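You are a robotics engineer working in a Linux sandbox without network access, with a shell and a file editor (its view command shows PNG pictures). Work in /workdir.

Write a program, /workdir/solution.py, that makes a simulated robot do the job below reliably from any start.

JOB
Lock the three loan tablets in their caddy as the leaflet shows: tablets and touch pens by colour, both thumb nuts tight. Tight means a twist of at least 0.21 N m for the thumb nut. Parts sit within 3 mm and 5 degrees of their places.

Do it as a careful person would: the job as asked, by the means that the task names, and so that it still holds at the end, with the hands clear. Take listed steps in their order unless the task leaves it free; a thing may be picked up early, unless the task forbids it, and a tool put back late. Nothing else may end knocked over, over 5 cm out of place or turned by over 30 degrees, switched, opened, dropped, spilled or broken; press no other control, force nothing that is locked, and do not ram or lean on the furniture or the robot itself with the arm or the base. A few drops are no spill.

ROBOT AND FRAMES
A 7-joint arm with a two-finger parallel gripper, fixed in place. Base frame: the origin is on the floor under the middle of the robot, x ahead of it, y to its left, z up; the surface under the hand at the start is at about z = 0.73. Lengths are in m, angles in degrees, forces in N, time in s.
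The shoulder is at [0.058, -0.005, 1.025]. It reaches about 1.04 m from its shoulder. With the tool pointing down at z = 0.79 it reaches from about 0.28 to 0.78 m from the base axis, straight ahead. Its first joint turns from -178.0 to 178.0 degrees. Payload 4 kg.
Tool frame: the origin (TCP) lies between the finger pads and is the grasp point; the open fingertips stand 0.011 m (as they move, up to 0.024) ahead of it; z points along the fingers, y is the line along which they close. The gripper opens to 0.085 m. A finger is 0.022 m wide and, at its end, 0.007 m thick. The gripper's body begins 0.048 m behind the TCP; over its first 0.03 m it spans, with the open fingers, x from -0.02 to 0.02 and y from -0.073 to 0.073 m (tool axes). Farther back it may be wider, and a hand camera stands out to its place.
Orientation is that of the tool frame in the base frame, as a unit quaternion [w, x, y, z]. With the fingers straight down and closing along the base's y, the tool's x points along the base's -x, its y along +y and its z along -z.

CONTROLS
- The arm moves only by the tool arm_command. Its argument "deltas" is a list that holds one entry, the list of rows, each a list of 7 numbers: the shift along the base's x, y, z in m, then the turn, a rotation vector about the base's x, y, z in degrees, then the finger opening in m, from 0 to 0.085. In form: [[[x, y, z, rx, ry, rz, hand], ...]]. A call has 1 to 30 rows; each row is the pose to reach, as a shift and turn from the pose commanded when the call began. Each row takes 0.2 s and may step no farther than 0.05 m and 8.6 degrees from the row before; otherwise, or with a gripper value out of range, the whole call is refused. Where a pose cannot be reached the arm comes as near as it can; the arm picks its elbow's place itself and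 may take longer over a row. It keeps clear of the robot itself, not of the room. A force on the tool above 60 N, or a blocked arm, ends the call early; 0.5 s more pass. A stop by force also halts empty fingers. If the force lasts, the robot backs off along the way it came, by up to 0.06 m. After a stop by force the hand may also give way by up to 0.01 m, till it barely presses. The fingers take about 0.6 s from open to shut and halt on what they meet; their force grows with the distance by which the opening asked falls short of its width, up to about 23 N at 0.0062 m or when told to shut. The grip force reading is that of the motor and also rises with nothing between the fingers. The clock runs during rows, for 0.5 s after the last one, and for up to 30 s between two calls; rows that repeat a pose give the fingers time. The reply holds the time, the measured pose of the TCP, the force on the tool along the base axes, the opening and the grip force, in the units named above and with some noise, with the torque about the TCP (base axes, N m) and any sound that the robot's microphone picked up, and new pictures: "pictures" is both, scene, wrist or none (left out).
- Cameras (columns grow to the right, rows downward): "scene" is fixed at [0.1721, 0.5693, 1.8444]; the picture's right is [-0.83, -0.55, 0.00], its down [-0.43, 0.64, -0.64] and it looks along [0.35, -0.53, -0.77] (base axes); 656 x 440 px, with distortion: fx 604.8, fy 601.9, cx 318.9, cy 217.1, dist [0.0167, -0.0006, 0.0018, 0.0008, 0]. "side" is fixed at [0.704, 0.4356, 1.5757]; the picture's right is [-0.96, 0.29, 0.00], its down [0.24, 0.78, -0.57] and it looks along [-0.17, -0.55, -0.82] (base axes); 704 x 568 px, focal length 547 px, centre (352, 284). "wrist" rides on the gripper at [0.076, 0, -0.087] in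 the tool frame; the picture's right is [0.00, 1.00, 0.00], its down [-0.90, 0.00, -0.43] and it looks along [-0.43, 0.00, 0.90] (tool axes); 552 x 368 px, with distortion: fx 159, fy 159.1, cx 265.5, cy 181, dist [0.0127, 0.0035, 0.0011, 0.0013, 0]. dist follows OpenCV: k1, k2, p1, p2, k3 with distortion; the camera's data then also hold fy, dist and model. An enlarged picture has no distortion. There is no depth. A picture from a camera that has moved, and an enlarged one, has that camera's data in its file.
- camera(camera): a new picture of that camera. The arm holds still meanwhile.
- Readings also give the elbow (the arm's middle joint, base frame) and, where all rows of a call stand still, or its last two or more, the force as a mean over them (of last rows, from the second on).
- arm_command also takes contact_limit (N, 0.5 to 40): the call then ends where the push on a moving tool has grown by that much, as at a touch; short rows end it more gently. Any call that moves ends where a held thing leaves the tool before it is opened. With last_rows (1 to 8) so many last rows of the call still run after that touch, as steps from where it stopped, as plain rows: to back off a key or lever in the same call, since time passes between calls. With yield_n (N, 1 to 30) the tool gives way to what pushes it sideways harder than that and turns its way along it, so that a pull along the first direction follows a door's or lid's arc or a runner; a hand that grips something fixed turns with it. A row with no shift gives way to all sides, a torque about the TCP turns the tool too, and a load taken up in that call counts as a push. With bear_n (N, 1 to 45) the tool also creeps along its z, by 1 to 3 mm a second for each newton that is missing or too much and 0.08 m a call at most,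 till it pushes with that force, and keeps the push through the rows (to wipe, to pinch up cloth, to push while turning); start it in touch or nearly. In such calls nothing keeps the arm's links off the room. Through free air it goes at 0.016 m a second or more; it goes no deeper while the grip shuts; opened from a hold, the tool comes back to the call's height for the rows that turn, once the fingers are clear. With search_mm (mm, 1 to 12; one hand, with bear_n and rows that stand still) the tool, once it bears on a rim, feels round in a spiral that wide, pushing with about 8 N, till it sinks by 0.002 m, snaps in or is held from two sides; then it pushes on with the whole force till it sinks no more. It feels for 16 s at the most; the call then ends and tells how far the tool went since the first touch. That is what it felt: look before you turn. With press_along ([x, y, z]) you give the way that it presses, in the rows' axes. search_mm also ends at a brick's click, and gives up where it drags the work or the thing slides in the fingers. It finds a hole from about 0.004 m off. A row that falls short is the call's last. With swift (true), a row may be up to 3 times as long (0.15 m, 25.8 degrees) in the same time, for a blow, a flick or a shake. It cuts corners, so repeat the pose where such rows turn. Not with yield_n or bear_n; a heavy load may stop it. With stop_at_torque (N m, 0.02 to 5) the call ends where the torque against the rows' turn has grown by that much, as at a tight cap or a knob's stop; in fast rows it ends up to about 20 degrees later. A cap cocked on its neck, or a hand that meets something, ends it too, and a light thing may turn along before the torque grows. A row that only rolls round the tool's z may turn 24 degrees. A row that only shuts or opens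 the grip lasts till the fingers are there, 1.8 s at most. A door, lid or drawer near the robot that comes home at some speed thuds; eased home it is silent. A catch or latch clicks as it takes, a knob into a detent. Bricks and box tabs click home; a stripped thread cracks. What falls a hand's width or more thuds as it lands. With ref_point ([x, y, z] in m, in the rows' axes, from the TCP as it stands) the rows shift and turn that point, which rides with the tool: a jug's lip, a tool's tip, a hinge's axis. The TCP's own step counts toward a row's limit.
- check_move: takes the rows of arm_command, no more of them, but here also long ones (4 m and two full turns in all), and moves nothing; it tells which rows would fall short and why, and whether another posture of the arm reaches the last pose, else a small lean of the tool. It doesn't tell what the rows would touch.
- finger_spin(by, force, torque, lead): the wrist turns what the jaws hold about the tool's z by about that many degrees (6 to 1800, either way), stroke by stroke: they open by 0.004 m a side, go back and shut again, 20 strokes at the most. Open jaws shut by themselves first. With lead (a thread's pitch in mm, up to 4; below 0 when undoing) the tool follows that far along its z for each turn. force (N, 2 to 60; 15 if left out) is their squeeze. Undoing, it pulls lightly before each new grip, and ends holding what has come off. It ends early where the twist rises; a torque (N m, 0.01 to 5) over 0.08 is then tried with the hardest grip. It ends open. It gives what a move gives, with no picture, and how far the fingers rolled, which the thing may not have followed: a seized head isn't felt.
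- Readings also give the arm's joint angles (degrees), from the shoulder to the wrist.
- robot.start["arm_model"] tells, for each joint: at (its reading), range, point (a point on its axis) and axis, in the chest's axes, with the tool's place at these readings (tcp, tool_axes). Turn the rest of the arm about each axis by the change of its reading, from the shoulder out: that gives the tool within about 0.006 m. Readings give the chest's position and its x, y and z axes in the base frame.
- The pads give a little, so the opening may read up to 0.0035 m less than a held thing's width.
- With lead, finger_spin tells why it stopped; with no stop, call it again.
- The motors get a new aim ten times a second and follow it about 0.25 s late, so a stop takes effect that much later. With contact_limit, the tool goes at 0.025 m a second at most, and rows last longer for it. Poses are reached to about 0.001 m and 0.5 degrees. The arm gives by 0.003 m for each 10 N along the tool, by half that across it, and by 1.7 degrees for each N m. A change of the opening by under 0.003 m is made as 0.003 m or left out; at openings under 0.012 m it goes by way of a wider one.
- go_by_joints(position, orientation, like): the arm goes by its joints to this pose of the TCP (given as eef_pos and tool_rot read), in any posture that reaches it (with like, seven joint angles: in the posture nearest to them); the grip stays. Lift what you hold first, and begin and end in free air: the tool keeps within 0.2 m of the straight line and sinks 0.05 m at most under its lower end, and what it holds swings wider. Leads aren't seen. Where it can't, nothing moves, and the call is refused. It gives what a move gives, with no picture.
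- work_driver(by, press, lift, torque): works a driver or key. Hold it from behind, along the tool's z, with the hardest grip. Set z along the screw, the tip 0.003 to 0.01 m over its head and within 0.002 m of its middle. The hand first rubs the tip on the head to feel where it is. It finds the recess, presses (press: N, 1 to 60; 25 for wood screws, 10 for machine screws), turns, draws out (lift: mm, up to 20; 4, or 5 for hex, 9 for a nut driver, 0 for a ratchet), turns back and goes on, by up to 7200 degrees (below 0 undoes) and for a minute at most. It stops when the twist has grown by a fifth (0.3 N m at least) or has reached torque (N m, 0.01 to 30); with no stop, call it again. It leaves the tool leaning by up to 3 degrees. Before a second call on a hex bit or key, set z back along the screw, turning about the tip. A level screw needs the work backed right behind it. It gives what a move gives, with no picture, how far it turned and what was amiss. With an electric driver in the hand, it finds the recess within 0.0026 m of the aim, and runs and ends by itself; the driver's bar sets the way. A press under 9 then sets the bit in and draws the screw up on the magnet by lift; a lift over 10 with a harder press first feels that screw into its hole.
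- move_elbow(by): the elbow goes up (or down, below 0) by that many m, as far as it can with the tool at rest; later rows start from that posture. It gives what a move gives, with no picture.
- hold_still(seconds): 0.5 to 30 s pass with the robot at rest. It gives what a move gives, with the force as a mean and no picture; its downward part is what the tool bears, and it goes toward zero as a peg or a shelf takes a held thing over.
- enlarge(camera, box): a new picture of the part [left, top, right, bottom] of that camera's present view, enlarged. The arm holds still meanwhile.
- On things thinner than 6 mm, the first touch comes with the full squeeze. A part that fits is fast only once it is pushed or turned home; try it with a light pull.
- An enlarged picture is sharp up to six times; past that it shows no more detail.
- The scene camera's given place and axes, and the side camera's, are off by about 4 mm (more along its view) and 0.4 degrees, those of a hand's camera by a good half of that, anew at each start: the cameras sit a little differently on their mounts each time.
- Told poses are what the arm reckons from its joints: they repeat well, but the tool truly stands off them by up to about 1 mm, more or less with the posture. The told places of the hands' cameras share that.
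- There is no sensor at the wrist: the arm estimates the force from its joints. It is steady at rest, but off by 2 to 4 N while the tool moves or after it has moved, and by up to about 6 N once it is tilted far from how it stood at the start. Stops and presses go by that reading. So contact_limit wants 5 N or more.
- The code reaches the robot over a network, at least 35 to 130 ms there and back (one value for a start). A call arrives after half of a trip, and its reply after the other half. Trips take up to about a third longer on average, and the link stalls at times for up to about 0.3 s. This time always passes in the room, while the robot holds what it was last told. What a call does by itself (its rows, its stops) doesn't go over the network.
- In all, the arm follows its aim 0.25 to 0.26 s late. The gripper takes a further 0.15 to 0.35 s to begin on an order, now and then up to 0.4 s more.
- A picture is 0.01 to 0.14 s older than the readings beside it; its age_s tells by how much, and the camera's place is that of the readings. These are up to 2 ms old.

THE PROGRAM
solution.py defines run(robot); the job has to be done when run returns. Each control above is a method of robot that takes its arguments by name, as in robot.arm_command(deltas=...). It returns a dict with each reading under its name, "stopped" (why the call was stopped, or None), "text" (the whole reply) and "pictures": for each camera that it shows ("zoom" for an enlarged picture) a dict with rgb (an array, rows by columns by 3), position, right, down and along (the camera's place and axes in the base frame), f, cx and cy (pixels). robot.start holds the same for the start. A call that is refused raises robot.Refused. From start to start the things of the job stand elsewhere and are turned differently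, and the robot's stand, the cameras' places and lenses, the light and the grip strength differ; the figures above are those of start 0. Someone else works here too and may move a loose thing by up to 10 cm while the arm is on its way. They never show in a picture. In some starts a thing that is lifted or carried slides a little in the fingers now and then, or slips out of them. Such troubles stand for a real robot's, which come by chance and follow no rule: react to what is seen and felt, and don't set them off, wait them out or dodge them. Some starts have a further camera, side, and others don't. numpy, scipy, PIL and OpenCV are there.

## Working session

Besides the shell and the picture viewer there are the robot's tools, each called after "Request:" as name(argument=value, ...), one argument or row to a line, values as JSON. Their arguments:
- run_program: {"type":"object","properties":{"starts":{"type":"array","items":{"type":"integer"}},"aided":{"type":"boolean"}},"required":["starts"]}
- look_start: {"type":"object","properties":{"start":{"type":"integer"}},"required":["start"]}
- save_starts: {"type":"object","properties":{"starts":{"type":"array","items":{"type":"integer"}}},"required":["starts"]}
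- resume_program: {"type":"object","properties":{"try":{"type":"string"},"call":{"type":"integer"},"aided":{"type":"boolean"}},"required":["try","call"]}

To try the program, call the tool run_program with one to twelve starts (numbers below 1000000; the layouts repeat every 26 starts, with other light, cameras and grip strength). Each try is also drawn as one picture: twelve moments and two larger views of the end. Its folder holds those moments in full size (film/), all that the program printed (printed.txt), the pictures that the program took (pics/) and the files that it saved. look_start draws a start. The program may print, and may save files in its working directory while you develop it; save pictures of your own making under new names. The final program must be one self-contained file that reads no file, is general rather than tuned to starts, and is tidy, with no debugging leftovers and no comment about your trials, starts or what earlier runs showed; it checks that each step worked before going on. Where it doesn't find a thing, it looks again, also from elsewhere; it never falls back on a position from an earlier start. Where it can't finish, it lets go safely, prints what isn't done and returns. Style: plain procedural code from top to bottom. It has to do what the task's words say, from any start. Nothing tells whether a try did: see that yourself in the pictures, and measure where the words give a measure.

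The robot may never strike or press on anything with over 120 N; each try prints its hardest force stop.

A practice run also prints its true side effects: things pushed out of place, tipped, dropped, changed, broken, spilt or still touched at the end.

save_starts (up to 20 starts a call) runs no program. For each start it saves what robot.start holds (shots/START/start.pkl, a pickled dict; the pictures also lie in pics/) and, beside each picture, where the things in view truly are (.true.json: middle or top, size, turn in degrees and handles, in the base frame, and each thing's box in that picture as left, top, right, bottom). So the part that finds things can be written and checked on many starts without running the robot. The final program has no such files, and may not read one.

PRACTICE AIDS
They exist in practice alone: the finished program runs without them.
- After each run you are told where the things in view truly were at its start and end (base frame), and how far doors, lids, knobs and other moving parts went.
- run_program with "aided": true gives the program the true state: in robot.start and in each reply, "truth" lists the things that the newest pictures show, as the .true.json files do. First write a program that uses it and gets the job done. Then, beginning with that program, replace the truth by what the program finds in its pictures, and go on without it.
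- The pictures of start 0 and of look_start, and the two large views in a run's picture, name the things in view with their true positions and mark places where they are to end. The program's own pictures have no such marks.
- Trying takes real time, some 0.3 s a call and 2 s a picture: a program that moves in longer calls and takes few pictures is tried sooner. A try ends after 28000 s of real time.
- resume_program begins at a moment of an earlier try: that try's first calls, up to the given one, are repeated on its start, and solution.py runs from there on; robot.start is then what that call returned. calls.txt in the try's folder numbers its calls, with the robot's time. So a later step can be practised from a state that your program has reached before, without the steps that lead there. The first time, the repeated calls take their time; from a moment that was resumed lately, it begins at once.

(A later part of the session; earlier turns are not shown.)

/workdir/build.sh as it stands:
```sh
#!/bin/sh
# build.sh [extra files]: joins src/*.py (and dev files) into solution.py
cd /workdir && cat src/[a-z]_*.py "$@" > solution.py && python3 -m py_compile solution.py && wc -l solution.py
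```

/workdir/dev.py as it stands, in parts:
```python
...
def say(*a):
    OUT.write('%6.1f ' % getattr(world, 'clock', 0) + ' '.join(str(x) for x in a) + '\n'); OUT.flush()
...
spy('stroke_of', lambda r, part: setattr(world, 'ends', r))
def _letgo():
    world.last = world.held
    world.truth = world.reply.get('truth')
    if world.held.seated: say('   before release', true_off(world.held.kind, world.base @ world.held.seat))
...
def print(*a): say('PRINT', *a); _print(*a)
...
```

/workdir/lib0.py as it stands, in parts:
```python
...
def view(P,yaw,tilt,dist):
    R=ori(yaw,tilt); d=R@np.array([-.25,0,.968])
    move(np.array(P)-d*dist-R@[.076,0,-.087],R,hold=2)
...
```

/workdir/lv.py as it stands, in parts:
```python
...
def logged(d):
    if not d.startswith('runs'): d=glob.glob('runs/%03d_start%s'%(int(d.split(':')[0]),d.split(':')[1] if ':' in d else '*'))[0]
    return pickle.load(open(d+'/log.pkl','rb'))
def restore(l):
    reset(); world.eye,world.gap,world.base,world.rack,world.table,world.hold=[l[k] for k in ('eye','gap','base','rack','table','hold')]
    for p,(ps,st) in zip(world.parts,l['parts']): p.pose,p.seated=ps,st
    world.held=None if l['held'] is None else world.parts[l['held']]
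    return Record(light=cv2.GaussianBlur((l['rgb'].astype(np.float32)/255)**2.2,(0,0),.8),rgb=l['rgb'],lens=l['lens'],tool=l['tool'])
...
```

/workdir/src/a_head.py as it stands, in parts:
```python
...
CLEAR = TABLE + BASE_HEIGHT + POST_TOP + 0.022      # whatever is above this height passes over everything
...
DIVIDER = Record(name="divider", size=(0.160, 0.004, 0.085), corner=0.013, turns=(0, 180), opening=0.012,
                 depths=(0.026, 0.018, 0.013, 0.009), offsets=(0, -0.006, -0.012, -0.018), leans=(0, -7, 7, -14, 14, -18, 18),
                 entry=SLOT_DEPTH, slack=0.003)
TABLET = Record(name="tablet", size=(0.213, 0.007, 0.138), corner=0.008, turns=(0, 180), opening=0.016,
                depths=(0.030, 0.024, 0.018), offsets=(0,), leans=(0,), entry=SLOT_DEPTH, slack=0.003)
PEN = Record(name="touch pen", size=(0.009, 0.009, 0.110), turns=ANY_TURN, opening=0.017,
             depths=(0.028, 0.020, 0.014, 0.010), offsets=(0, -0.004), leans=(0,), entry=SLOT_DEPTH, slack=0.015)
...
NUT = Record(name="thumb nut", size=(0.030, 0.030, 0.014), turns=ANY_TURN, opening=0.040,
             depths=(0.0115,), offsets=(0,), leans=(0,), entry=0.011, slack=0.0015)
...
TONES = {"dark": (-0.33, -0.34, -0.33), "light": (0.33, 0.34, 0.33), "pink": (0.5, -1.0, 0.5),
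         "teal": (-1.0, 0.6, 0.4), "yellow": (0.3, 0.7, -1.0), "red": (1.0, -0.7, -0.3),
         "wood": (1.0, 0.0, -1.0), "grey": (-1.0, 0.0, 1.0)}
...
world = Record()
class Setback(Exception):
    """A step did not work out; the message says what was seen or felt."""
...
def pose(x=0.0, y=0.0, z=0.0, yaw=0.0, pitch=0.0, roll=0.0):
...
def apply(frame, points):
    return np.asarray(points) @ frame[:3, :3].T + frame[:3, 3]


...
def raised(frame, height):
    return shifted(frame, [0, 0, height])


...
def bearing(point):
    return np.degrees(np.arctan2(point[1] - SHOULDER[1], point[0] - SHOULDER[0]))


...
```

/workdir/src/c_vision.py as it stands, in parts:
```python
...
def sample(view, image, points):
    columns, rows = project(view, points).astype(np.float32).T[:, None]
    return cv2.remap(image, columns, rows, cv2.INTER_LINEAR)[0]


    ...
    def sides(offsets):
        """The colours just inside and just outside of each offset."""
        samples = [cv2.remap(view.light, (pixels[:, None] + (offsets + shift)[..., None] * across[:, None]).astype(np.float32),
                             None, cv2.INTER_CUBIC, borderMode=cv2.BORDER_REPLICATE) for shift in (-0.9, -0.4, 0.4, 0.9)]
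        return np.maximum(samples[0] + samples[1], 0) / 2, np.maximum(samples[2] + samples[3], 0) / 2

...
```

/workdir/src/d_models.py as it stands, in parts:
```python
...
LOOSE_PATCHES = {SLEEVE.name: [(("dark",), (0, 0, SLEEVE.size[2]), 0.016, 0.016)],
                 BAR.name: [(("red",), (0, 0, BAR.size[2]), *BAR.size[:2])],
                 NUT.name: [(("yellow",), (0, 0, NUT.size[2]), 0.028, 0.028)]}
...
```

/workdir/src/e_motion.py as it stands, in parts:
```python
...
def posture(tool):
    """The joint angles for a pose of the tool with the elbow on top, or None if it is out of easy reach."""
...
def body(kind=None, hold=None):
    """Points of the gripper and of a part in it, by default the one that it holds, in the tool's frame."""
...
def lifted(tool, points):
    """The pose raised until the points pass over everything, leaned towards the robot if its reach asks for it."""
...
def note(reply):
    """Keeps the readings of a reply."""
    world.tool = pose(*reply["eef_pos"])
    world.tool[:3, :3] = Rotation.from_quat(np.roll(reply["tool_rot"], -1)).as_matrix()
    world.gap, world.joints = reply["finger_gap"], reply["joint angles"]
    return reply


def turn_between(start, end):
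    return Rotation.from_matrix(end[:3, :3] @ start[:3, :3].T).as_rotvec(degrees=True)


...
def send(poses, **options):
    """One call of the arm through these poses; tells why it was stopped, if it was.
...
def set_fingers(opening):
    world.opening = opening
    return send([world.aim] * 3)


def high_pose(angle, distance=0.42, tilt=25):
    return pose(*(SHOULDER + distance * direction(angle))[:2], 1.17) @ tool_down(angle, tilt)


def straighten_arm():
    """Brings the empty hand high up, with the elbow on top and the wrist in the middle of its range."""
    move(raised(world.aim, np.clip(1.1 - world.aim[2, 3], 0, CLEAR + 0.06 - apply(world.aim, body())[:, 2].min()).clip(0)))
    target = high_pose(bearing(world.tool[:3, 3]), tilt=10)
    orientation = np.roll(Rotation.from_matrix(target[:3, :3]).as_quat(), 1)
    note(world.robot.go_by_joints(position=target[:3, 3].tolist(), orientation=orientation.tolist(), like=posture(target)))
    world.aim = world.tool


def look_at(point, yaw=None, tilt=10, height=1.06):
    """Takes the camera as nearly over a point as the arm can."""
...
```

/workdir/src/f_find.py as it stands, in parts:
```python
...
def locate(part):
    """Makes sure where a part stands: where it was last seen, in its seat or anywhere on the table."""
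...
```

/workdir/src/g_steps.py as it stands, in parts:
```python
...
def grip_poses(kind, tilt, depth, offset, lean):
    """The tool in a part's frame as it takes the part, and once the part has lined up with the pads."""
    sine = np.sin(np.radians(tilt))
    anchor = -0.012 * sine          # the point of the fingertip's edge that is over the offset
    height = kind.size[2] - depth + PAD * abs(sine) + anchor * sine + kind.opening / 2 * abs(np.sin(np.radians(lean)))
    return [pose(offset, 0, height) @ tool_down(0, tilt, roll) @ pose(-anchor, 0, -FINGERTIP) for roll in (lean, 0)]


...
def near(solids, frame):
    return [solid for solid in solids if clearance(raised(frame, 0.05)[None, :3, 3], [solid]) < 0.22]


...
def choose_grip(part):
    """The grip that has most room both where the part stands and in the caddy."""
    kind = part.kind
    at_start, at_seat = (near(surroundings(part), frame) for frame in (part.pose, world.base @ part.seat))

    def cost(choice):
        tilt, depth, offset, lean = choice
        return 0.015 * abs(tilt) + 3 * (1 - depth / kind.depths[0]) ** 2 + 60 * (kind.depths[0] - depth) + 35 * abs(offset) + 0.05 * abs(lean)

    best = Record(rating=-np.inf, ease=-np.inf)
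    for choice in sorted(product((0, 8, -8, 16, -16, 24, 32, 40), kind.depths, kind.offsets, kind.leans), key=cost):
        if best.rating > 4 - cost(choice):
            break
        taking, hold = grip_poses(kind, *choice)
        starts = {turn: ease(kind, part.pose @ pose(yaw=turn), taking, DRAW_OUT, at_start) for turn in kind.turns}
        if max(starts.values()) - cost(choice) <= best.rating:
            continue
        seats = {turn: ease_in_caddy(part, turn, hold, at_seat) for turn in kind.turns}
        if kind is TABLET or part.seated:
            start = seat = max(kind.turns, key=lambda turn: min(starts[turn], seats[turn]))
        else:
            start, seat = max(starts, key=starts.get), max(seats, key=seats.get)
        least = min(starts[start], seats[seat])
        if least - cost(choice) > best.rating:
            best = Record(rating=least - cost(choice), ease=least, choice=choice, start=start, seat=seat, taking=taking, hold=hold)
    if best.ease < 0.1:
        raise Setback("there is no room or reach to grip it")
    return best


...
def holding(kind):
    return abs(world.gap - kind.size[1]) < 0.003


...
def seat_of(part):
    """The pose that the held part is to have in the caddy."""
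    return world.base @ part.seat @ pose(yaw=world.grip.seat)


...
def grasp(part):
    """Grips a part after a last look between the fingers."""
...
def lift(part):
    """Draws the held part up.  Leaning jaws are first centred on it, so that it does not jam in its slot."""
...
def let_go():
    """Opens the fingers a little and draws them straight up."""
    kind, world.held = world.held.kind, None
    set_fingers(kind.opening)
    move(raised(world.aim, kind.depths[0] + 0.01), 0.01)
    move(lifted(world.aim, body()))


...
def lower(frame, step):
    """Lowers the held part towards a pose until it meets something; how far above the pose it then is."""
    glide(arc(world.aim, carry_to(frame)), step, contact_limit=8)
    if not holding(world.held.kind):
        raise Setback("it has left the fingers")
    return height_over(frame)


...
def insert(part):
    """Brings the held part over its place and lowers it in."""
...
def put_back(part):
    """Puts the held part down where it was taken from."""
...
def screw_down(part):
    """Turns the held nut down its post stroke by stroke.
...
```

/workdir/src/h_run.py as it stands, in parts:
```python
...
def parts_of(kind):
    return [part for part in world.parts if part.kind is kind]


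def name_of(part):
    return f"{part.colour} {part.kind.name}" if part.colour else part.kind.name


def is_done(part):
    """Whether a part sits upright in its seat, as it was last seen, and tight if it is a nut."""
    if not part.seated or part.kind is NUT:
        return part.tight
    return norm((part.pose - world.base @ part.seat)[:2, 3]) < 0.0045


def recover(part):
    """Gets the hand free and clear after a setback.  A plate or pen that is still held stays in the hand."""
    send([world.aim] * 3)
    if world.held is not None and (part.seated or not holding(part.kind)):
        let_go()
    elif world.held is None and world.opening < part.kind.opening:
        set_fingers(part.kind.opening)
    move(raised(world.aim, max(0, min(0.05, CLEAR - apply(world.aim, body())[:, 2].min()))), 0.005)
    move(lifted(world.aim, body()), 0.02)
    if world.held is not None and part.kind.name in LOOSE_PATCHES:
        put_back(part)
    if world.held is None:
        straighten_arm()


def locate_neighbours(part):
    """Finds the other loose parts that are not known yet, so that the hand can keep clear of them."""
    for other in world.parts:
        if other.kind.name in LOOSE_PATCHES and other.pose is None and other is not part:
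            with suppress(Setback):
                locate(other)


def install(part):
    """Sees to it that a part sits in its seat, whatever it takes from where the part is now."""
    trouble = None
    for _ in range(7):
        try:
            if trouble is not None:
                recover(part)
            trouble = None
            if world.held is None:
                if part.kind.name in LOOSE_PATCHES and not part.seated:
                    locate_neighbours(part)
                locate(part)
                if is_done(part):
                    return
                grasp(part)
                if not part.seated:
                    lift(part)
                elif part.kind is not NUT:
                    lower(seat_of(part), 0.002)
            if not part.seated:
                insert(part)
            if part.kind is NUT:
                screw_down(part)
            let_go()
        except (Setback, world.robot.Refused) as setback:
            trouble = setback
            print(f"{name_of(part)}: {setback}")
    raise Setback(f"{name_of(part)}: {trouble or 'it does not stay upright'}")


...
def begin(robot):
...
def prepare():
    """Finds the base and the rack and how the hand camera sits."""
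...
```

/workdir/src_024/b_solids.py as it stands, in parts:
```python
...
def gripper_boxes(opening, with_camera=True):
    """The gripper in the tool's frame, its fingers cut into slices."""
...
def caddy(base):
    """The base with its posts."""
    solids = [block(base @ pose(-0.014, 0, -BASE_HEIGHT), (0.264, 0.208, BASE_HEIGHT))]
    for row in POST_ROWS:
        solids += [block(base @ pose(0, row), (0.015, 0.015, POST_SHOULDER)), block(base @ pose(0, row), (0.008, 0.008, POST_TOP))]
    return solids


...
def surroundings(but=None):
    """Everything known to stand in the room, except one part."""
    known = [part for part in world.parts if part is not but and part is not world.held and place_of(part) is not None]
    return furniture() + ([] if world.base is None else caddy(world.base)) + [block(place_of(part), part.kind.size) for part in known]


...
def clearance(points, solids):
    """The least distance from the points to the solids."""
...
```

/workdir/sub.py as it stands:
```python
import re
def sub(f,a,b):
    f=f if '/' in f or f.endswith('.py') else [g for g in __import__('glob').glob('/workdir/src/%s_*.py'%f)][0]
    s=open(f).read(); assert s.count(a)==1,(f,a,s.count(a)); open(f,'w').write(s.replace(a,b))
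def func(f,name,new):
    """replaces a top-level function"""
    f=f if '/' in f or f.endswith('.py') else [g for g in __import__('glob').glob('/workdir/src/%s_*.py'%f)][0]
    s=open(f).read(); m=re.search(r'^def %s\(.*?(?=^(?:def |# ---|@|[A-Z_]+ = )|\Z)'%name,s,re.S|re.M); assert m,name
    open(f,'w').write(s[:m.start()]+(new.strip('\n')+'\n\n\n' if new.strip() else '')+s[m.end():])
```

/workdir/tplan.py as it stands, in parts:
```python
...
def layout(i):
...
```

```bash
cd /workdir; export OMP_NUM_THREADS=1 OPENBLAS_NUM_THREADS=1; cp -r src src_0705; python3 - <<'E'
from sub import *
func('f','stands_out','''
def stands_out(view, part, frame):
    """Whether a plate's top edge differs in its tone from both of its sides."""
    length, width, height = part.kind.size

    def tones(y):
        points = apply(frame, [(x, y, height) for x in np.linspace(-0.4, 0.4, 21) * length])
        return np.log(sample(view, view.light, points) + 0.01) @ TONES[part.colour or "light"]

    return all(max(np.median(tones(0) - tones(side * (width / 2 + aside))) for aside in (0.0015, 0.0035, 0.0055)) > 0.19
               for side in (-1, 1))
''')
func('b','gripper_points','''
def gripper_points(opening):
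    """Points on the front faces of the gripper's boxes, and on the edges of the long ones."""
    points = []
    for low, high in zip(*gripper_boxes(opening)):
        xs, ys, zs = (np.linspace(end, start, int((end - start) / 0.008 + 1.9)) for start, end in zip(low, high))
        points += [*product(xs, ys, zs[:1]), *product(xs[[0, -1]], ys[[0, -1]], zs[1:-1])]
    return np.array(points)
''')
E
grep -n -B2 -A10 "def gripper_points" src/b_solids.py; python3 - <<'E'
from off import *
print(gripper_points(0.04).shape)
E
cat > tseat2.py <<'E'
from lv import *
NAMES={'divider':'divider','tablet':'loan tablet'}
def ridge(view,kind,tone,frame):
    length,width,height=kind.size
    def tones(y):
        return np.log(sample(view,view.light,apply(frame,[(x,y,height) for x in np.linspace(-0.4,0.4,21)*length]))+0.01)@TONES[tone]
    return min(max(np.median(tones(0)-tones(s*(width/2+a))) for a in (.0015,.0035,.0055)) for s in (-1,1))
res=[]
for d in sorted(glob.glob('runs/035_start*')+glob.glob('runs/033_start*')+glob.glob('runs/029_start*')+glob.glob('runs/038_start*')):
    L=logged(d)
    for n,l in enumerate(L):
        if not l['tag'].endswith('/inspect') or not l['fits']: continue
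        s,o,f,e=l['fits'][0]
        kind=TABLET if abs(o[0,2]-0.138)<1e-4 else DIVIDER if abs(o[0,2]-0.085)<1e-4 else None
        if kind is None: continue
        v=restore(l)
        tone=[k for k,t in TONES.items() if np.allclose(t,o[0,9:])][0]
        c=apply(f,(0,0,kind.size[2]/2)); ts=[t for t in l['truth'] if t['name']==NAMES[kind.name]]
        t=min(ts,key=lambda t:norm(t['centre']-c)); off=(t['centre']-c)@f[:3,:3]*1000
        there=abs(off[1])<3 and abs(off[2])<4
        res.append((kind.name,l['tag'][:13],there,s,ridge(v,kind,tone,f),0,d[5:],n,tone,off))
for kind in ('divider','tablet'):
  for tag in ('inspect_place','inspect_seat/'):
    R=[r for r in res if r[0]==kind and r[1]==tag]
    P=np.array([r[3:6] for r in R if r[2]]); print(kind,tag,len(P),'share',np.percentile(P[:,0],[0,5,25,50]),'ridge',np.percentile(P[:,1],[0,5,25,50]))
    for r in R:
        if not r[2]: print('    absent',np.round(r[3:5],2),r[6:])
E
python3 tseat2.py 2>&1 | cut -c1-150; python3 tplan.py
```

```text
17-
18-@lru_cache
19:def gripper_points(opening):
20-    """Points on the front faces of the gripper's boxes, and on the edges of the long ones."""
21-    points = []
22-    for low, high in zip(*gripper_boxes(opening)):
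23-        xs, ys, zs = (np.linspace(end, start, int((end - start) / 0.008 + 1.9)) for start, end in zip(low, high))
24-        points += [*product(xs, ys, zs[:1]), *product(xs[[0, -1]], ys[[0, -1]], zs[1:-1])]
25-    return np.array(points)
26-
27-
28-def block(frame, size):
29-    return frame, np.array(size) * [-0.5, -0.5, 0], np.array(size) * [0.5, 0.5, 1]
(2005, 3)
divider inspect_place 144 share [0.87 1.   1.   1.  ] ridge [1.23 1.29 1.43 1.81]
    absent [ 0.33 -0.05] ('029_start18', 16, 'light', array([ -0.8 , -15.47,  -0.98]))
    absent [ 0.28 -0.03] ('029_start18', 19, 'light', array([  6.67, -19.86,  -0.98]))
    absent [ 0.44 -0.08] ('029_start18', 22, 'light', array([  6.48, -15.35,  -0.98]))
    absent [ 0.27 -0.04] ('029_start18', 25, 'light', array([-17.9 ,  20.54, -16.98]))
    absent [ 0.33 -0.07] ('029_start18', 28, 'light', array([ -2.89, -15.42,  -0.98]))
    absent [ 0.23 -0.04] ('029_start18', 31, 'light', array([  8.09, -31.44,  -0.98]))
    absent [ 0.5  -0.27] ('033_start30', 25, 'light', array([-10.31, -11.65,  17.62]))
    absent [0.58 0.13] ('033_start30', 31, 'light', array([-18.67, -35.62,  -0.38]))
    absent [0.37 0.07] ('033_start40', 40, 'light', array([ -0.8 , -23.75,  -0.6 ]))
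    absent [ 0.38 -0.19] ('033_start40', 43, 'light', array([  9.56, -30.77,  -0.6 ]))
    absent [0.87 1.27] ('035_start22', 32, 'light', array([-3.98, -0.25, 11.33]))
    absent [0.87 1.36] ('035_start22', 34, 'light', array([-4.22, -1.05, 11.33]))
    absent [0.87 1.33] ('035_start22', 36, 'light', array([-4.32, -0.89, 11.33]))
    absent [0.67 1.31] ('035_start22', 38, 'light', array([-4.04, -0.53, 12.33]))
    absent [0.64 1.38] ('035_start22', 40, 'light', array([ 1.7 , -1.01, 12.33]))
    absent [0.73 1.36] ('035_start22', 42, 'light', array([-4.35, -0.99, 12.33]))
    absent [ 0.36 -0.08] ('038_start0', 27, 'light', array([ -2.06,  36.18, -16.85]))
    absent [ 0.36 -0.07] ('038_start0', 30, 'light', array([ -2.03,  36.06, -16.85]))
    absent [ 0.36 -0.09] ('038_start0', 33, 'light', array([ -2.07,  36.5 , -16.85]))
    absent [ 0.17 -0.07] ('038_start0', 36, 'light', array([ -0.87,  20.75, -16.85]))
    absent [ 0.09 -0.07] ('038_start0', 39, 'light', array([ -0.98,  21.07, -16.85]))
    absent [ 0.21 -0.07] ('038_start0', 42, 'light', array([ -0.64,  20.04, -16.85]))
    absent [0.49 0.  ] ('038_start5', 13, 'light', array([ -0.49, -32.34,  -0.16]))
    absent [ 0.41 -0.15] ('038_start5', 21, 'light', array([  2.76, -32.27,  -0.16]))
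    absent [ 0.45 -0.15] ('038_start5', 24, 'light', array([  1.36, -32.2 ,  -0.16]))
divider inspect_seat/ 121 share [0.55 0.76 1.   1.  ] ridge [1.25 1.41 1.53 1.65]
    absent [0.45 0.07] ('029_start18', 18, 'light', array([  -7.31, -121.61,   -0.98]))
    absent [0.43 0.07] ('029_start18', 21, 'light', array([  -2.41, -121.61,   -0.98]))
    absent [0.43 0.06] ('029_start18', 24, 'light', array([   4.42, -122.02,   -0.98]))
    absent [ 0.41 -0.02] ('029_start18', 27, 'light', array([   3.92, -114.24,   -0.98]))
    absent [0.48 0.06] ('029_start18', 30, 'light', array([   3.14, -121.57,   -0.98]))
    absent [0.44 0.06] ('029_start18', 33, 'light', array([   1.19, -121.96,   -0.98]))
    absent [0.6 0.1] ('033_start30', 27, 'light', array([ -8.27, -36.5 ,  -0.38]))
    absent [ 0.59 -0.03] ('033_start30', 30, 'light', array([-5.2 , 28.46, -0.38]))
    absent [0.6  0.11] ('033_start30', 33, 'light', array([ 1.44, 34.82, -0.38]))
    absent [0.4  0.13] ('033_start40', 39, 'light', array([-88.87,  72.25, -32.6 ]))
    absent [0.4  0.12] ('033_start40', 42, 'light', array([-88.74,  72.43, -32.6 ]))
    absent [0.38 0.12] ('033_start40', 45, 'light', array([-88.46,  72.6 , -32.6 ]))
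    absent [0.5  0.08] ('038_start0', 29, 'light', array([ -3.09, -36.03,  -0.85]))
    absent [ 0.42 -0.06] ('038_start0', 32, 'light', array([-2.03, 29.8 , -0.85]))
    absent [0.49 0.15] ('038_start0', 35, 'light', array([-0.95, 36.74, -0.85]))
    absent [0.4  0.08] ('038_start0', 38, 'light', array([ -2.62, -36.18,  -0.85]))
    absent [0.43 0.13] ('038_start0', 41, 'light', array([-2.28, 36.46, -0.85]))
    absent [0.44 0.08] ('038_start0', 44, 'light', array([ -2.81, -35.92,  -0.85]))
    absent [0.67 0.13] ('038_start5', 20, 'light', array([-2.29,  8.36,  0.84]))
    absent [0.52 0.15] ('038_start5', 23, 'light', array([-5.12,  8.41,  0.84]))
tablet inspect_place 66 share [0.68 0.86 0.93 0.96] ridge [0.7  0.77 0.81 1.71]
    absent [0.36 0.11] ('035_start40', 44, 'pink', array([-12.43, -33.4 ,  -0.07]))
tablet inspect_seat/ 120 share [0.52 0.71 0.8  0.88] ridge [0.66 0.7  0.73 1.51]
 0  d32,26,-18,L-7:3.3 d32,26,-18,L-7:3.1 d24,26,0,L-7:3.9 d8,18,-18,L-18:4.0 t16,30,0:4.0 t8,30,0:4.0 t16,30,0:3.9 P8,28,0:4.0 P8,28,0:3.9 P0,28,-4:3.9 s16,15,0:3.5 s8,22,-8:4.0 l0,9,0,L-4:3.9 N8,11,0:3.9 N0,11,0:4.0 14s
 1  d32,26,-18,L-7:3.3 d32,26,-18,L-7:3.4 d24,26,0,L-7:3.8 d8,18,-18,L-18:3.8 t16,30,0:3.7 t16,30,0:3.6 t24,30,0:3.7 P8,28,0:4.0 P8,28,0:3.9 P8,28,0:3.8 s24,22,0:4.0 s8,22,0:3.7 l32,9,0:3.6 N32,11,0:3.3 N8,11,0:4.0 12s
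 2  d32,26,-18,L-7:3.0 d40,26,-18,L-7:3.1 d24,26,0,L-7:3.9 d8,18,-18,L-18:3.9 t16,30,0:4.0 t0,30,0:4.0 t16,30,0:4.0 P16,28,0:3.9 P16,28,0:3.8 P8,28,0:3.9 s0,22,0:4.0 s0,22,0:4.0 l0,9,0:3.8 N-8,11,0:4.0 N0,11,0:4.0 11s
 3  d32,26,-18,L-7:3.0 d40,26,-18,L-7:3.1 d16,26,-6,L-7:3.9 d8,18,-18,L-18:3.9 t-16,30,0:3.3 t0,30,0:3.1 t-8,30,0:3.2 P8,10,0:3.7 P16,10,0:2.8 P0,28,-4:3.0 s0,22,0:4.0 s16,22,0:4.0 l0,9,0:3.7 N-8,11,0:4.0 N0,11,0:3.9 18s
 4  d32,26,-18,L-7:3.1 d40,26,-18,L-7:3.1 d24,26,0,L-7:3.9 d8,18,-18,L-18:3.9 t16,30,0:4.0 t0,30,0:4.0 t16,30,0:4.0 P16,28,0:4.0 P16,28,0:3.8 P8,28,0:3.9 s0,22,0:4.0 s0,22,0:4.0 l16,9,0:3.7 N0,11,0:4.0 N0,11,0:4.0 11s
 5  d32,26,-18,L-7:3.3 d32,26,-18,L-7:3.1 d24,26,0,L-7:3.9 d8,18,-18,L-18:3.9 t16,30,0:4.0 t0,30,0:3.9 t16,30,0:4.0 P16,28,0:3.9 P16,28,0:3.8 P8,28,0:3.9 s0,22,0:4.0 s0,22,0:4.0 l0,9,0:3.8 N0,11,0:4.0 N0,11,0:3.8 11s
 6  d40,26,-18,L-7:3.1 d40,26,-18,L-7:3.0 d16,26,-6,L-7:3.9 d8,18,-18,L-18:3.9 t16,30,0:4.0 t0,30,0:4.0 t16,30,0:4.0 P8,28,0:3.9 P16,28,0:3.9 P8,28,0:4.0 s24,22,0:4.0 s0,22,0:4.0 l0,9,0:3.8 N0,11,0:4.0 N0,11,0:4.0 13s
 7  d32,26,-18,L-7:3.4 d32,26,-18,L-7:3.4 d24,26,0,L-7:3.9 d8,18,-18,L-18:4.0 t16,30,0:4.0 t16,30,0:3.9 t16,30,0:3.8 P16,28,0:3.8 P24,28,0:3.9 P8,28,0:3.8 s16,22,-4:3.9 s0,22,0:4.0 l8,9,0:3.8 N16,11,0:3.8 N0,11,0:4.0 9s
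 8  d32,26,-18,L-7:3.3 d32,26,-18,L-7:3.1 d24,26,0,L-7:3.9 d8,18,-18,L-18:4.0 t16,30,0:4.0 t0,30,0:4.0 t16,30,0:4.0 P16,28,0:4.0 P16,28,0:3.9 P8,28,0:3.9 s0,22,0:4.0 s0,22,0:4.0 l0,9,0:3.8 N0,11,0:3.9 N0,11,0:3.9 10s
 9  d32,26,-18,L-7:3.2 d40,26,-18,L-7:3.1 d24,26,0,L-7:3.9 d8,18,-18,L-18:3.9 t16,30,0:4.0 t0,30,0:4.0 t16,30,0:4.0 P16,28,0:3.9 P16,28,0:3.8 P8,28,0:3.9 s0,22,-4:3.5 s0,22,0:4.0 l0,9,0:3.8 N0,11,0:4.0 N0,11,0:4.0 14s
10  d32,26,-18,L-7:3.3 d32,26,-18,L-7:3.3 d24,26,0,L-7:4.0 d8,18,-18,L-18:4.0 t16,30,0:4.0 t8,30,0:4.0 t16,30,0:4.0 P16,28,0:3.8 P24,28,0:3.9 P16,28,0:4.0 s8,22,0:4.0 s0,22,0:3.9 l0,9,0:3.7 N8,11,0:3.8 N0,11,0:3.8 7s
11  d40,26,-18,L-7:3.0 d32,26,-18,L-7:2.9 d16,26,-6,L-7:3.9 d8,18,-18,L-18:3.9 t16,30,0:4.0 t0,30,0:4.0 t16,30,0:4.0 P8,28,0:3.8 P16,28,0:3.8 P8,28,0:3.9 s0,22,0:3.9 s0,22,0:4.0 l0,9,0:3.8 N-8,11,0:4.0 N0,11,0:4.0 10s
12  d40,26,-18,L-7:3.0 d32,26,-18,L-7:2.8 d16,26,-6,L-7:3.9 d8,18,-18,L-18:3.9 t16,30,0:4.0 t0,30,0:4.0 t16,30,0:4.0 P8,28,0:3.9 P16,28,0:3.8 P8,28,0:4.0 s0,22,0:4.0 s16,22,0:4.0 l0,9,-10:3.8 N-8,11,0:4.0 N0,11,0:4.0 11s
13  d32,26,-18,L-7:3.1 d40,26,-18,L-7:3.2 d24,26,0,L-7:3.9 d8,18,-18,L-18:3.9 t16,30,0:4.0 t0,30,0:4.0 t16,30,0:4.0 P16,28,0:3.8 P24,28,0:3.8 P16,28,0:3.9 s0,22,0:3.9 s0,22,0:4.0 l0,9,0,L-4:3.8 N0,11,0:4.0 N0,11,0:4.0 8s
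14  d32,26,-18,L-7:3.3 d32,26,-18,L-7:3.1 d24,26,0,L-7:3.9 d8,18,-18,L-18:3.9 t16,30,0:4.0 t0,30,0:4.0 t16,30,0:3.9 P8,28,0:4.0 P8,28,0:3.8 P0,28,-4:4.0 s0,22,0:4.0 s16,22,0:4.0 l-8,9,0:3.9 N0,11,0:4.0 N0,11,0:4.0 13s
15  d32,26,-18,L-7:3.3 d32,26,-18,L-7:3.3 d16,26,-6,L-7:3.9 d8,18,-18,L-18:3.9 t16,30,0:3.9 t8,30,0:3.8 t16,30,0:3.8 P8,28,0:4.0 P0,28,-4:3.9 P0,28,-4:3.9 s24,22,0:4.0 s0,22,0:4.0 l0,9,0:3.8 N16,11,0:3.6 N0,11,0:4.0 11s
16  d40,26,-18,L-7:3.1 d32,26,-18,L-7:2.9 d16,26,-6,L-7:3.9 d8,18,-18,L-18:3.9 t16,30,0:3.9 t0,30,0:4.0 t16,30,0:3.9 P16,28,0:3.9 P24,28,0:3.6 P8,28,0:3.8 s0,22,0:4.0 s8,15,0:4.0 l0,9,0:3.8 N0,11,0:4.0 N0,11,0:4.0 10s
17  d32,26,-18,L-7:3.3 d32,26,-18,L-7:3.1 d24,26,0,L-7:3.9 d8,18,-18,L-18:3.9 t16,30,0:4.0 t0,30,0:3.9 t16,30,0:4.0 P16,28,0:3.9 P16,28,0:3.8 P8,28,0:3.9 s0,22,0:4.0 s0,22,0:4.0 l0,9,0:3.7 N0,11,0:3.9 N0,11,0:3.9 9s
18  d32,26,-18,L-7:3.4 d32,26,-18,L-7:3.3 d24,26,0,L-7:3.9 d8,18,-18,L-18:4.0 t16,30,0:3.9 t8,30,0:3.9 t16,30,0:3.8 P8,28,0:3.9 P16,28,0:3.9 P8,28,0:3.9 s24,22,-4:4.0 s32,22,-4:3.7 l8,9,0:3.9 N16,11,0:3.4 N0,11,0:4.0 10s
19  d32,26,-18,L-7:3.2 d40,26,-18,L-7:3.1 d24,26,0,L-7:3.9 d8,18,-18,L-18:3.9 t16,30,0:4.0 t0,30,0:4.0 t16,30,0:4.0 P16,28,0:3.9 P16,28,0:3.8 P8,28,0:3.9 s0,22,0:4.0 s0,22,0:4.0 l0,9,0:3.8 N0,11,0:4.0 N0,11,0:4.0 9s
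20  d32,26,-18,L-7:3.2 d40,26,-18,L-7:3.1 d24,26,0,L-7:3.9 d8,18,-18,L-18:3.9 t16,30,0:4.0 t0,30,0:4.0 t16,30,0:3.9 P16,28,0:3.9 P16,28,0:3.8 P8,28,0:3.9 s0,22,0:4.0 s24,22,-4:4.0 l0,9,0:3.8 N0,11,0:3.9 N0,11,0:4.0 13s
21  d32,26,-18,L-7:3.1 d40,26,-18,L-7:3.1 d24,26,0,L-7:3.8 d8,18,-18,L-18:3.9 t16,30,0:4.0 t0,30,0:4.0 t16,30,0:4.0 P8,28,0:3.9 P16,28,0:3.9 P8,28,0:4.0 s0,22,0:4.0 s0,22,0:4.0 l0,9,0:3.8 N0,11,0:4.0 N0,11,0:4.0 10s
22  d32,26,-18,L-7:3.3 d32,26,-18,L-7:3.3 d24,26,0,L-7:3.8 d8,18,-18,L-18:3.8 t16,30,0:3.9 t16,30,0:3.8 t24,30,0:3.8 P8,28,0:4.0 P0,28,-4:3.9 P8,28,0:3.9 s24,22,0:4.0 s0,22,0:3.9 l40,9,-30,L-8:3.1 N24,11,0:3.6 N0,11,0:4.0 11s
23  d40,26,-18,L-7:3.0 d32,26,-18,L-7:2.8 d16,26,-6,L-7:3.9 d8,18,-18,L-18:3.9 t16,30,0:4.0 t0,30,0:4.0 t16,30,0:4.0 P8,28,0:3.9 P16,28,0:3.9 P8,28,0:3.9 s0,22,0:4.0 s24,22,0:3.9 l0,9,0:3.8 N-8,11,0:4.0 N0,11,0:4.0 7s
24  d32,26,-18,L-7:3.0 d40,26,-18,L-7:3.1 d16,26,-6,L-7:3.9 d8,18,-18,L-18:3.9 t16,30,0:4.0 t0,30,0:4.0 t16,30,0:4.0 P16,28,0:3.9 P16,28,0:3.8 P8,28,0:3.9 s0,22,0:4.0 s0,22,0:3.9 FAIL(lock bar) N0,11,0:4.0 N0,11,0:4.0 10s
25  d32,26,-18,L-7:3.3 d32,26,-18,L-7:3.0 d24,26,0,L-7:3.9 d8,18,-18,L-18:4.0 t16,30,0:4.0 t0,30,0:4.0 t16,30,0:4.0 P16,28,0:4.0 P16,28,0:3.9 P8,28,0:4.0 s0,22,0:4.0 s24,22,-8:4.0 l-8,9,0:3.8 N0,11,0:4.0 N0,11,0:3.9 7s
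```

```bash
cd /workdir; export OMP_NUM_THREADS=1 OPENBLAS_NUM_THREADS=1; python3 - <<'E'
from tplan import *
layout(5)
for p in world.parts[:3]: p.seated=True
p=world.parts[3]
for ch in ((0,.026,-.012,-18),(0,.026,-.018,-18),(8,.026,-.018,-18),(8,.018,-.018,-18)):
    taking,hold=grip_poses(DIVIDER,*ch)
    for where,fr,h in (('start',p.pose,taking),('seat',world.base@p.seat,hold)):
      for turn in (0,180):
        P=gripper_points(DIVIDER.opening); tool=fr@pose(yaw=turn)@h
        d=[clearance(apply(tool,[q]),near(surroundings(p),fr)) for q in P[::1]] if 0 else None
        S=surroundings(p); W=apply(tool,P); best=(9,)
        for k,(f,lo,hi) in enumerate(S):
            loc=apply(inv(f),W); o=np.maximum(np.maximum(np.array(lo)-loc,loc-np.array(hi)),0); dd=norm(o,axis=1); i=dd.argmin()
            if dd[i]<best[0]: best=(dd[i],k,P[i]*1000)
        print(ch,where,turn,'%.1f'%(1000*best[0]),best[1:], posture(tool) is not None)
E
```

```text
(0, 0.026, -0.012, -18) start 0 4.2 (13, array([ 19.5 ,  49.32, -45.04])) True
(0, 0.026, -0.012, -18) start 180 0.0 (13, array([ 13.36, -20.81,  -9.04])) False
(0, 0.026, -0.012, -18) seat 0 1.0 (9, array([ 11.7 , -63.01, -65.04])) True
(0, 0.026, -0.012, -18) seat 180 1.0 (9, array([ 11.7 ,  63.01, -65.04])) False
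(0, 0.026, -0.018, -18) start 0 4.2 (13, array([ 19.5 ,  49.32, -45.04])) True
(0, 0.026, -0.018, -18) start 180 0.0 (13, array([ 13.36, -20.81,  -9.04])) False
(0, 0.026, -0.018, -18) seat 0 1.0 (9, array([ 19.5 , -63.01, -65.04])) True
(0, 0.026, -0.018, -18) seat 180 1.0 (9, array([ 19.5 ,  63.01, -65.04])) False
(8, 0.026, -0.018, -18) start 0 2.3 (13, array([-19.5 ,  49.32, -45.04])) True
(8, 0.026, -0.018, -18) start 180 0.0 (13, array([ 13.07, -20.43,  -5.04])) False
(8, 0.026, -0.018, -18) seat 0 5.4 (9, array([ 19.5 , -63.01, -65.04])) True
(8, 0.026, -0.018, -18) seat 180 5.4 (9, array([ 19.5 ,  63.01, -65.04])) False
(8, 0.018, -0.018, -18) start 0 4.7 (13, array([-19.5 ,  43.84, -37.04])) True
(8, 0.018, -0.018, -18) start 180 0.0 (13, array([ 13.07, -20.43,  -5.04])) False
(8, 0.018, -0.018, -18) seat 0 5.4 (9, array([ 19.5 , -63.01, -65.04])) True
(8, 0.018, -0.018, -18) seat 180 5.4 (9, array([ 19.5 ,  63.01, -65.04])) False
```

```bash
cd /workdir; export OMP_NUM_THREADS=1 OPENBLAS_NUM_THREADS=1; python3 - <<'E'
from sub import *
sub('g','product((0, 8, -8, 16, -16, 24, 32, 40), kind.depths','product((0, 4, 8, -8, 16, -16, 24, 32, 40), kind.depths')
E
python3 tplan.py 0 3 5 7 22 12
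```

```text
 0  d32,26,-18,L-7:3.3 d32,26,-18,L-7:3.1 d24,26,0,L-7:3.9 d8,18,-18,L-18:4.0 t16,30,0:4.0 t8,30,0:4.0 t16,30,0:3.9 P4,28,0:4.0 P4,28,0:3.9 P4,28,0:3.9 s16,15,0:3.5 s4,22,-8:4.0 l0,9,0,L-4:3.9 N8,11,0:3.9 N0,11,0:4.0 19s
 3  d32,26,-18,L-7:3.0 d40,26,-18,L-7:3.1 d16,26,-6,L-7:3.9 d8,18,-18,L-18:3.9 t-16,30,0:3.3 t0,30,0:3.1 t-8,30,0:3.2 P8,10,0:3.7 P16,10,0:2.8 P0,28,-4:3.0 s0,22,0:4.0 s16,22,0:4.0 l0,9,0:3.7 N-8,11,0:4.0 N0,11,0:3.9 22s
 5  d32,26,-18,L-7:3.3 d32,26,-18,L-7:3.1 d24,26,0,L-7:3.9 d8,18,-18,L-18:3.9 t16,30,0:4.0 t4,30,0:4.0 t16,30,0:4.0 P16,28,0:3.9 P16,28,0:3.8 P8,28,0:3.9 s0,22,0:4.0 s0,22,0:4.0 l0,9,0:3.8 N0,11,0:4.0 N0,11,0:3.8 15s
 7  d32,26,-18,L-7:3.4 d32,26,-18,L-7:3.4 d24,26,0,L-7:3.9 d8,18,-18,L-18:4.0 t16,30,0:4.0 t16,30,0:3.9 t16,30,0:3.8 P16,28,0:3.8 P24,28,0:3.9 P8,28,0:3.8 s16,22,-4:3.9 s0,22,0:4.0 l8,9,0:3.8 N16,11,0:3.8 N0,11,0:4.0 14s
22  d32,26,-18,L-7:3.3 d32,26,-18,L-7:3.3 d24,26,0,L-7:3.8 d8,18,-18,L-18:3.8 t16,30,0:3.9 t16,30,0:3.8 t24,30,0:3.8 P4,28,0:3.9 P4,28,0:3.9 P4,28,0:3.9 s24,22,0:4.0 s4,22,0:4.0 l40,9,-30,L-8:3.1 N24,11,0:3.6 N0,11,0:4.0 10s
12  d40,26,-18,L-7:3.0 d32,26,-18,L-7:2.8 d16,26,-6,L-7:3.9 d8,18,-18,L-18:3.9 t16,30,0:4.0 t0,30,0:4.0 t16,30,0:4.0 P8,28,0:3.9 P16,28,0:3.8 P4,28,0:3.9 s0,22,0:4.0 s16,22,0:4.0 l0,9,-10:3.8 N-8,11,0:4.0 N0,11,0:4.0 13s
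```

```bash
cd /workdir; export OMP_NUM_THREADS=1 OPENBLAS_NUM_THREADS=1; python3 - <<'E'
from sub import *
sub('g','product((0, 4, 8, -8, 16, -16, 24, 32, 40), kind.depths','product((0, 8, -8, 16, -16, 24, 32, 40), kind.depths')
sub('a','depths=(0.026, 0.018, 0.013, 0.009)','depths=(0.026, 0.022, 0.015, 0.009)')
func('h','recover','''
def recover(part):
    """Gets the hand free and clear after a setback.  A plate or pen that is still held stays in the hand."""
    send([world.aim] * 3)
    if world.held is not None and (part.seated or not holding(part.kind)):
        world.held = None
    if world.held is None and world.opening < part.kind.opening:
        set_fingers(part.kind.opening)
    with suppress(Setback):
        move(raised(world.aim, np.clip(CLEAR - apply(world.aim, body())[:, 2].min(), 0, 0.05)), 0.005)
        move(lifted(world.aim, body()), 0.02)
    if world.held is not None and part.kind.name in LOOSE_PATCHES:
        put_back(part)
    if world.held is None:
        straighten_arm()
''')
func('e','straighten_arm','''
def straighten_arm():
    """Brings the empty hand high up, with the elbow on top and the wrist in the middle of its range."""
    with suppress(Setback):
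        move(raised(world.aim, np.clip(1.1 - world.aim[2, 3], 0, CLEAR + 0.06 - apply(world.aim, body())[:, 2].min()).clip(0)))
    target = high_pose(bearing(world.tool[:3, 3]), tilt=10)
    orientation = np.roll(Rotation.from_matrix(target[:3, :3]).as_quat(), 1)
    note(world.robot.go_by_joints(position=target[:3, 3].tolist(), orientation=orientation.tolist(), like=posture(target)))
    world.aim = world.tool
''')
func('h','install','''
def install(part):
    """Sees to it that a part sits in its seat, whatever it takes from where the part is now."""
    trouble = None
    for tries_left in range(7, -1, -1):
        try:
            if trouble is not None:
                recover(part)
            trouble = None
            if world.held is None:
                if part.kind.name in LOOSE_PATCHES and not part.seated:
                    locate_neighbours(part)
                locate(part)
                if is_done(part):
                    return
            if tries_left:
                fit_in(part)
        except (Setback, world.robot.Refused) as setback:
            trouble = setback
            print(f"{name_of(part)}: {setback}")
    raise Setback(f"{name_of(part)}: {trouble or 'it does not stay in its place'}")
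''')
sub('h','''def install(part):''','''def fit_in(part):
    """Takes a part, unless it is in the hand already, and puts it into its seat."""
    if world.held is None:
        grasp(part)
        if not part.seated:
            lift(part)
        elif part.kind is not NUT:
            lower(seat_of(part), 0.002)
    if not part.seated:
        insert(part)
    if part.kind is NUT:
        screw_down(part)
    let_go()


def install(part):''')
func('h','run','''
def stand_down():
    """Puts down what is still in the hand and takes the hand out of the way."""
    with suppress(Setback, world.robot.Refused):
        if world.held is not None:
            recover(world.held)
        if world.held is not None:
            put_back(world.held)
    with suppress(Setback, world.robot.Refused):
        if world.held is not None:
            let_go()
        straighten_arm()


def run(robot):
    begin(robot)
    upright = parts_of(DIVIDER) + parts_of(TABLET) + parts_of(PEN)
    try:
        prepare()
        # The tablets are checked again before the bar goes over them, and the pens at the very end.
        for part in upright + parts_of(TABLET) + world.parts[len(upright):] + parts_of(PEN):
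            install(part)
        print("Done: the tablets are locked in their caddy.")
    except (Setback, robot.Refused) as setback:
        stand_down()
        print(f"Stopped at {setback}.")
        print("Not done:", ", ".join(name_of(part) for part in world.parts if not is_done(part)))
''')
sub('dev.py',"def _letgo():","""_move = move
def move(target, *a, **k):
    try: return _move(target, *a, **k)
    except Setback as e:
        say('   MOVE FAILED', e, 'off', (world.tool - target)[:3, 3] * 1000, turn_between(target, world.tool), 'q', world.joints, 'wanted', posture(target), 'F', world.reply['ft_force'], 'at', target[:3, 3] * 1000); raise
def _letgo():""")
E
python3 tplan.py 0 5 22; sh build.sh dev.py
```

```text
 0  d32,26,-18,L-7:3.3 d32,22,-18:3.3 d24,26,0,L-7:3.9 d8,22,-18,L-18:3.3 t16,30,0:4.0 t8,30,0:4.0 t16,30,0:3.9 P8,28,0:4.0 P8,28,0:3.9 P0,28,-4:3.9 s16,15,0:3.5 s8,22,-8:4.0 l0,9,0,L-4:3.9 N8,11,0:3.9 N0,11,0:4.0 9s
 5  d32,22,-18:3.3 d32,22,-18:3.2 d24,26,0,L-7:3.9 d8,22,-18,L-18:3.3 t16,30,0:4.0 t0,30,0:3.9 t16,30,0:4.0 P16,28,0:3.9 P16,28,0:3.8 P8,28,0:3.9 s0,22,0:4.0 s0,22,0:4.0 l0,9,0:3.8 N0,11,0:4.0 N0,11,0:3.8 8s
22  d32,22,-18:3.4 d32,22,-18:3.3 d24,26,0,L-7:3.8 d8,22,-18,L-18:3.3 t16,30,0:3.9 t16,30,0:3.8 t24,30,0:3.8 P8,28,0:4.0 P0,28,-4:3.9 P8,28,0:3.9 s24,22,0:4.0 s0,22,0:3.9 l40,9,-30,L-8:3.1 N24,11,0:3.6 N0,11,0:4.0 9s
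1536 solution.py
```

```bash
cd /workdir; export OMP_NUM_THREADS=1 OPENBLAS_NUM_THREADS=1; python3 - <<'E'
from sub import *
sub('a','depths=(0.026, 0.022, 0.015, 0.009)','depths=(0.026, 0.021, 0.015, 0.009)')
E
python3 tplan.py 0 5 22 12 3 11; sh build.sh dev.py
```

```text
 0  d32,26,-18,L-7:3.3 d32,21,-18:3.3 d24,26,0,L-7:3.9 d8,21,-18,L-18:3.7 t16,30,0:4.0 t8,30,0:4.0 t16,30,0:3.9 P8,28,0:4.0 P8,28,0:3.9 P0,28,-4:3.9 s16,15,0:3.5 s8,22,-8:4.0 l0,9,0,L-4:3.9 N8,11,0:3.9 N0,11,0:4.0 14s
 5  d32,26,-18,L-7:3.3 d32,26,-18,L-7:3.1 d24,26,0,L-7:3.9 d8,21,-18,L-18:3.6 t16,30,0:4.0 t0,30,0:3.9 t16,30,0:4.0 P16,28,0:3.9 P16,28,0:3.8 P8,28,0:3.9 s0,22,0:4.0 s0,22,0:4.0 l0,9,0:3.8 N0,11,0:4.0 N0,11,0:3.8 11s
22  d32,26,-18,L-7:3.3 d32,26,-18,L-7:3.3 d24,26,0,L-7:3.8 d8,21,-18,L-18:3.7 t16,30,0:3.9 t16,30,0:3.8 t24,30,0:3.8 P8,28,0:4.0 P0,28,-4:3.9 P8,28,0:3.9 s24,22,0:4.0 s0,22,0:3.9 l40,9,-30,L-8:3.1 N24,11,0:3.6 N0,11,0:4.0 13s
12  d40,26,-18,L-7:3.0 d32,26,-18,L-7:2.8 d16,26,-6,L-7:3.9 d8,21,-18,L-18:3.6 t16,30,0:4.0 t0,30,0:4.0 t16,30,0:4.0 P8,28,0:3.9 P16,28,0:3.8 P8,28,0:4.0 s0,22,0:4.0 s16,22,0:4.0 l0,9,-10:3.8 N-8,11,0:4.0 N0,11,0:4.0 14s
 3  d32,26,-18,L-7:3.0 d40,26,-18,L-7:3.1 d16,26,-6,L-7:3.9 d8,21,-18,L-18:3.6 t-16,30,0:3.3 t0,30,0:3.1 t-8,30,0:3.2 P8,10,0:3.7 P16,10,0:2.8 P0,28,-4:3.0 s0,22,0:4.0 s16,22,0:4.0 l0,9,0:3.7 N-8,11,0:4.0 N0,11,0:3.9 11s
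11  d40,26,-18,L-7:3.0 d32,26,-18,L-7:2.9 d16,26,-6,L-7:3.9 d8,21,-18,L-18:3.6 t16,30,0:4.0 t0,30,0:4.0 t16,30,0:4.0 P8,28,0:3.8 P16,28,0:3.8 P8,28,0:3.9 s0,22,0:3.9 s0,22,0:4.0 l0,9,0:3.8 N-8,11,0:4.0 N0,11,0:4.0 6s
1536 solution.py
```

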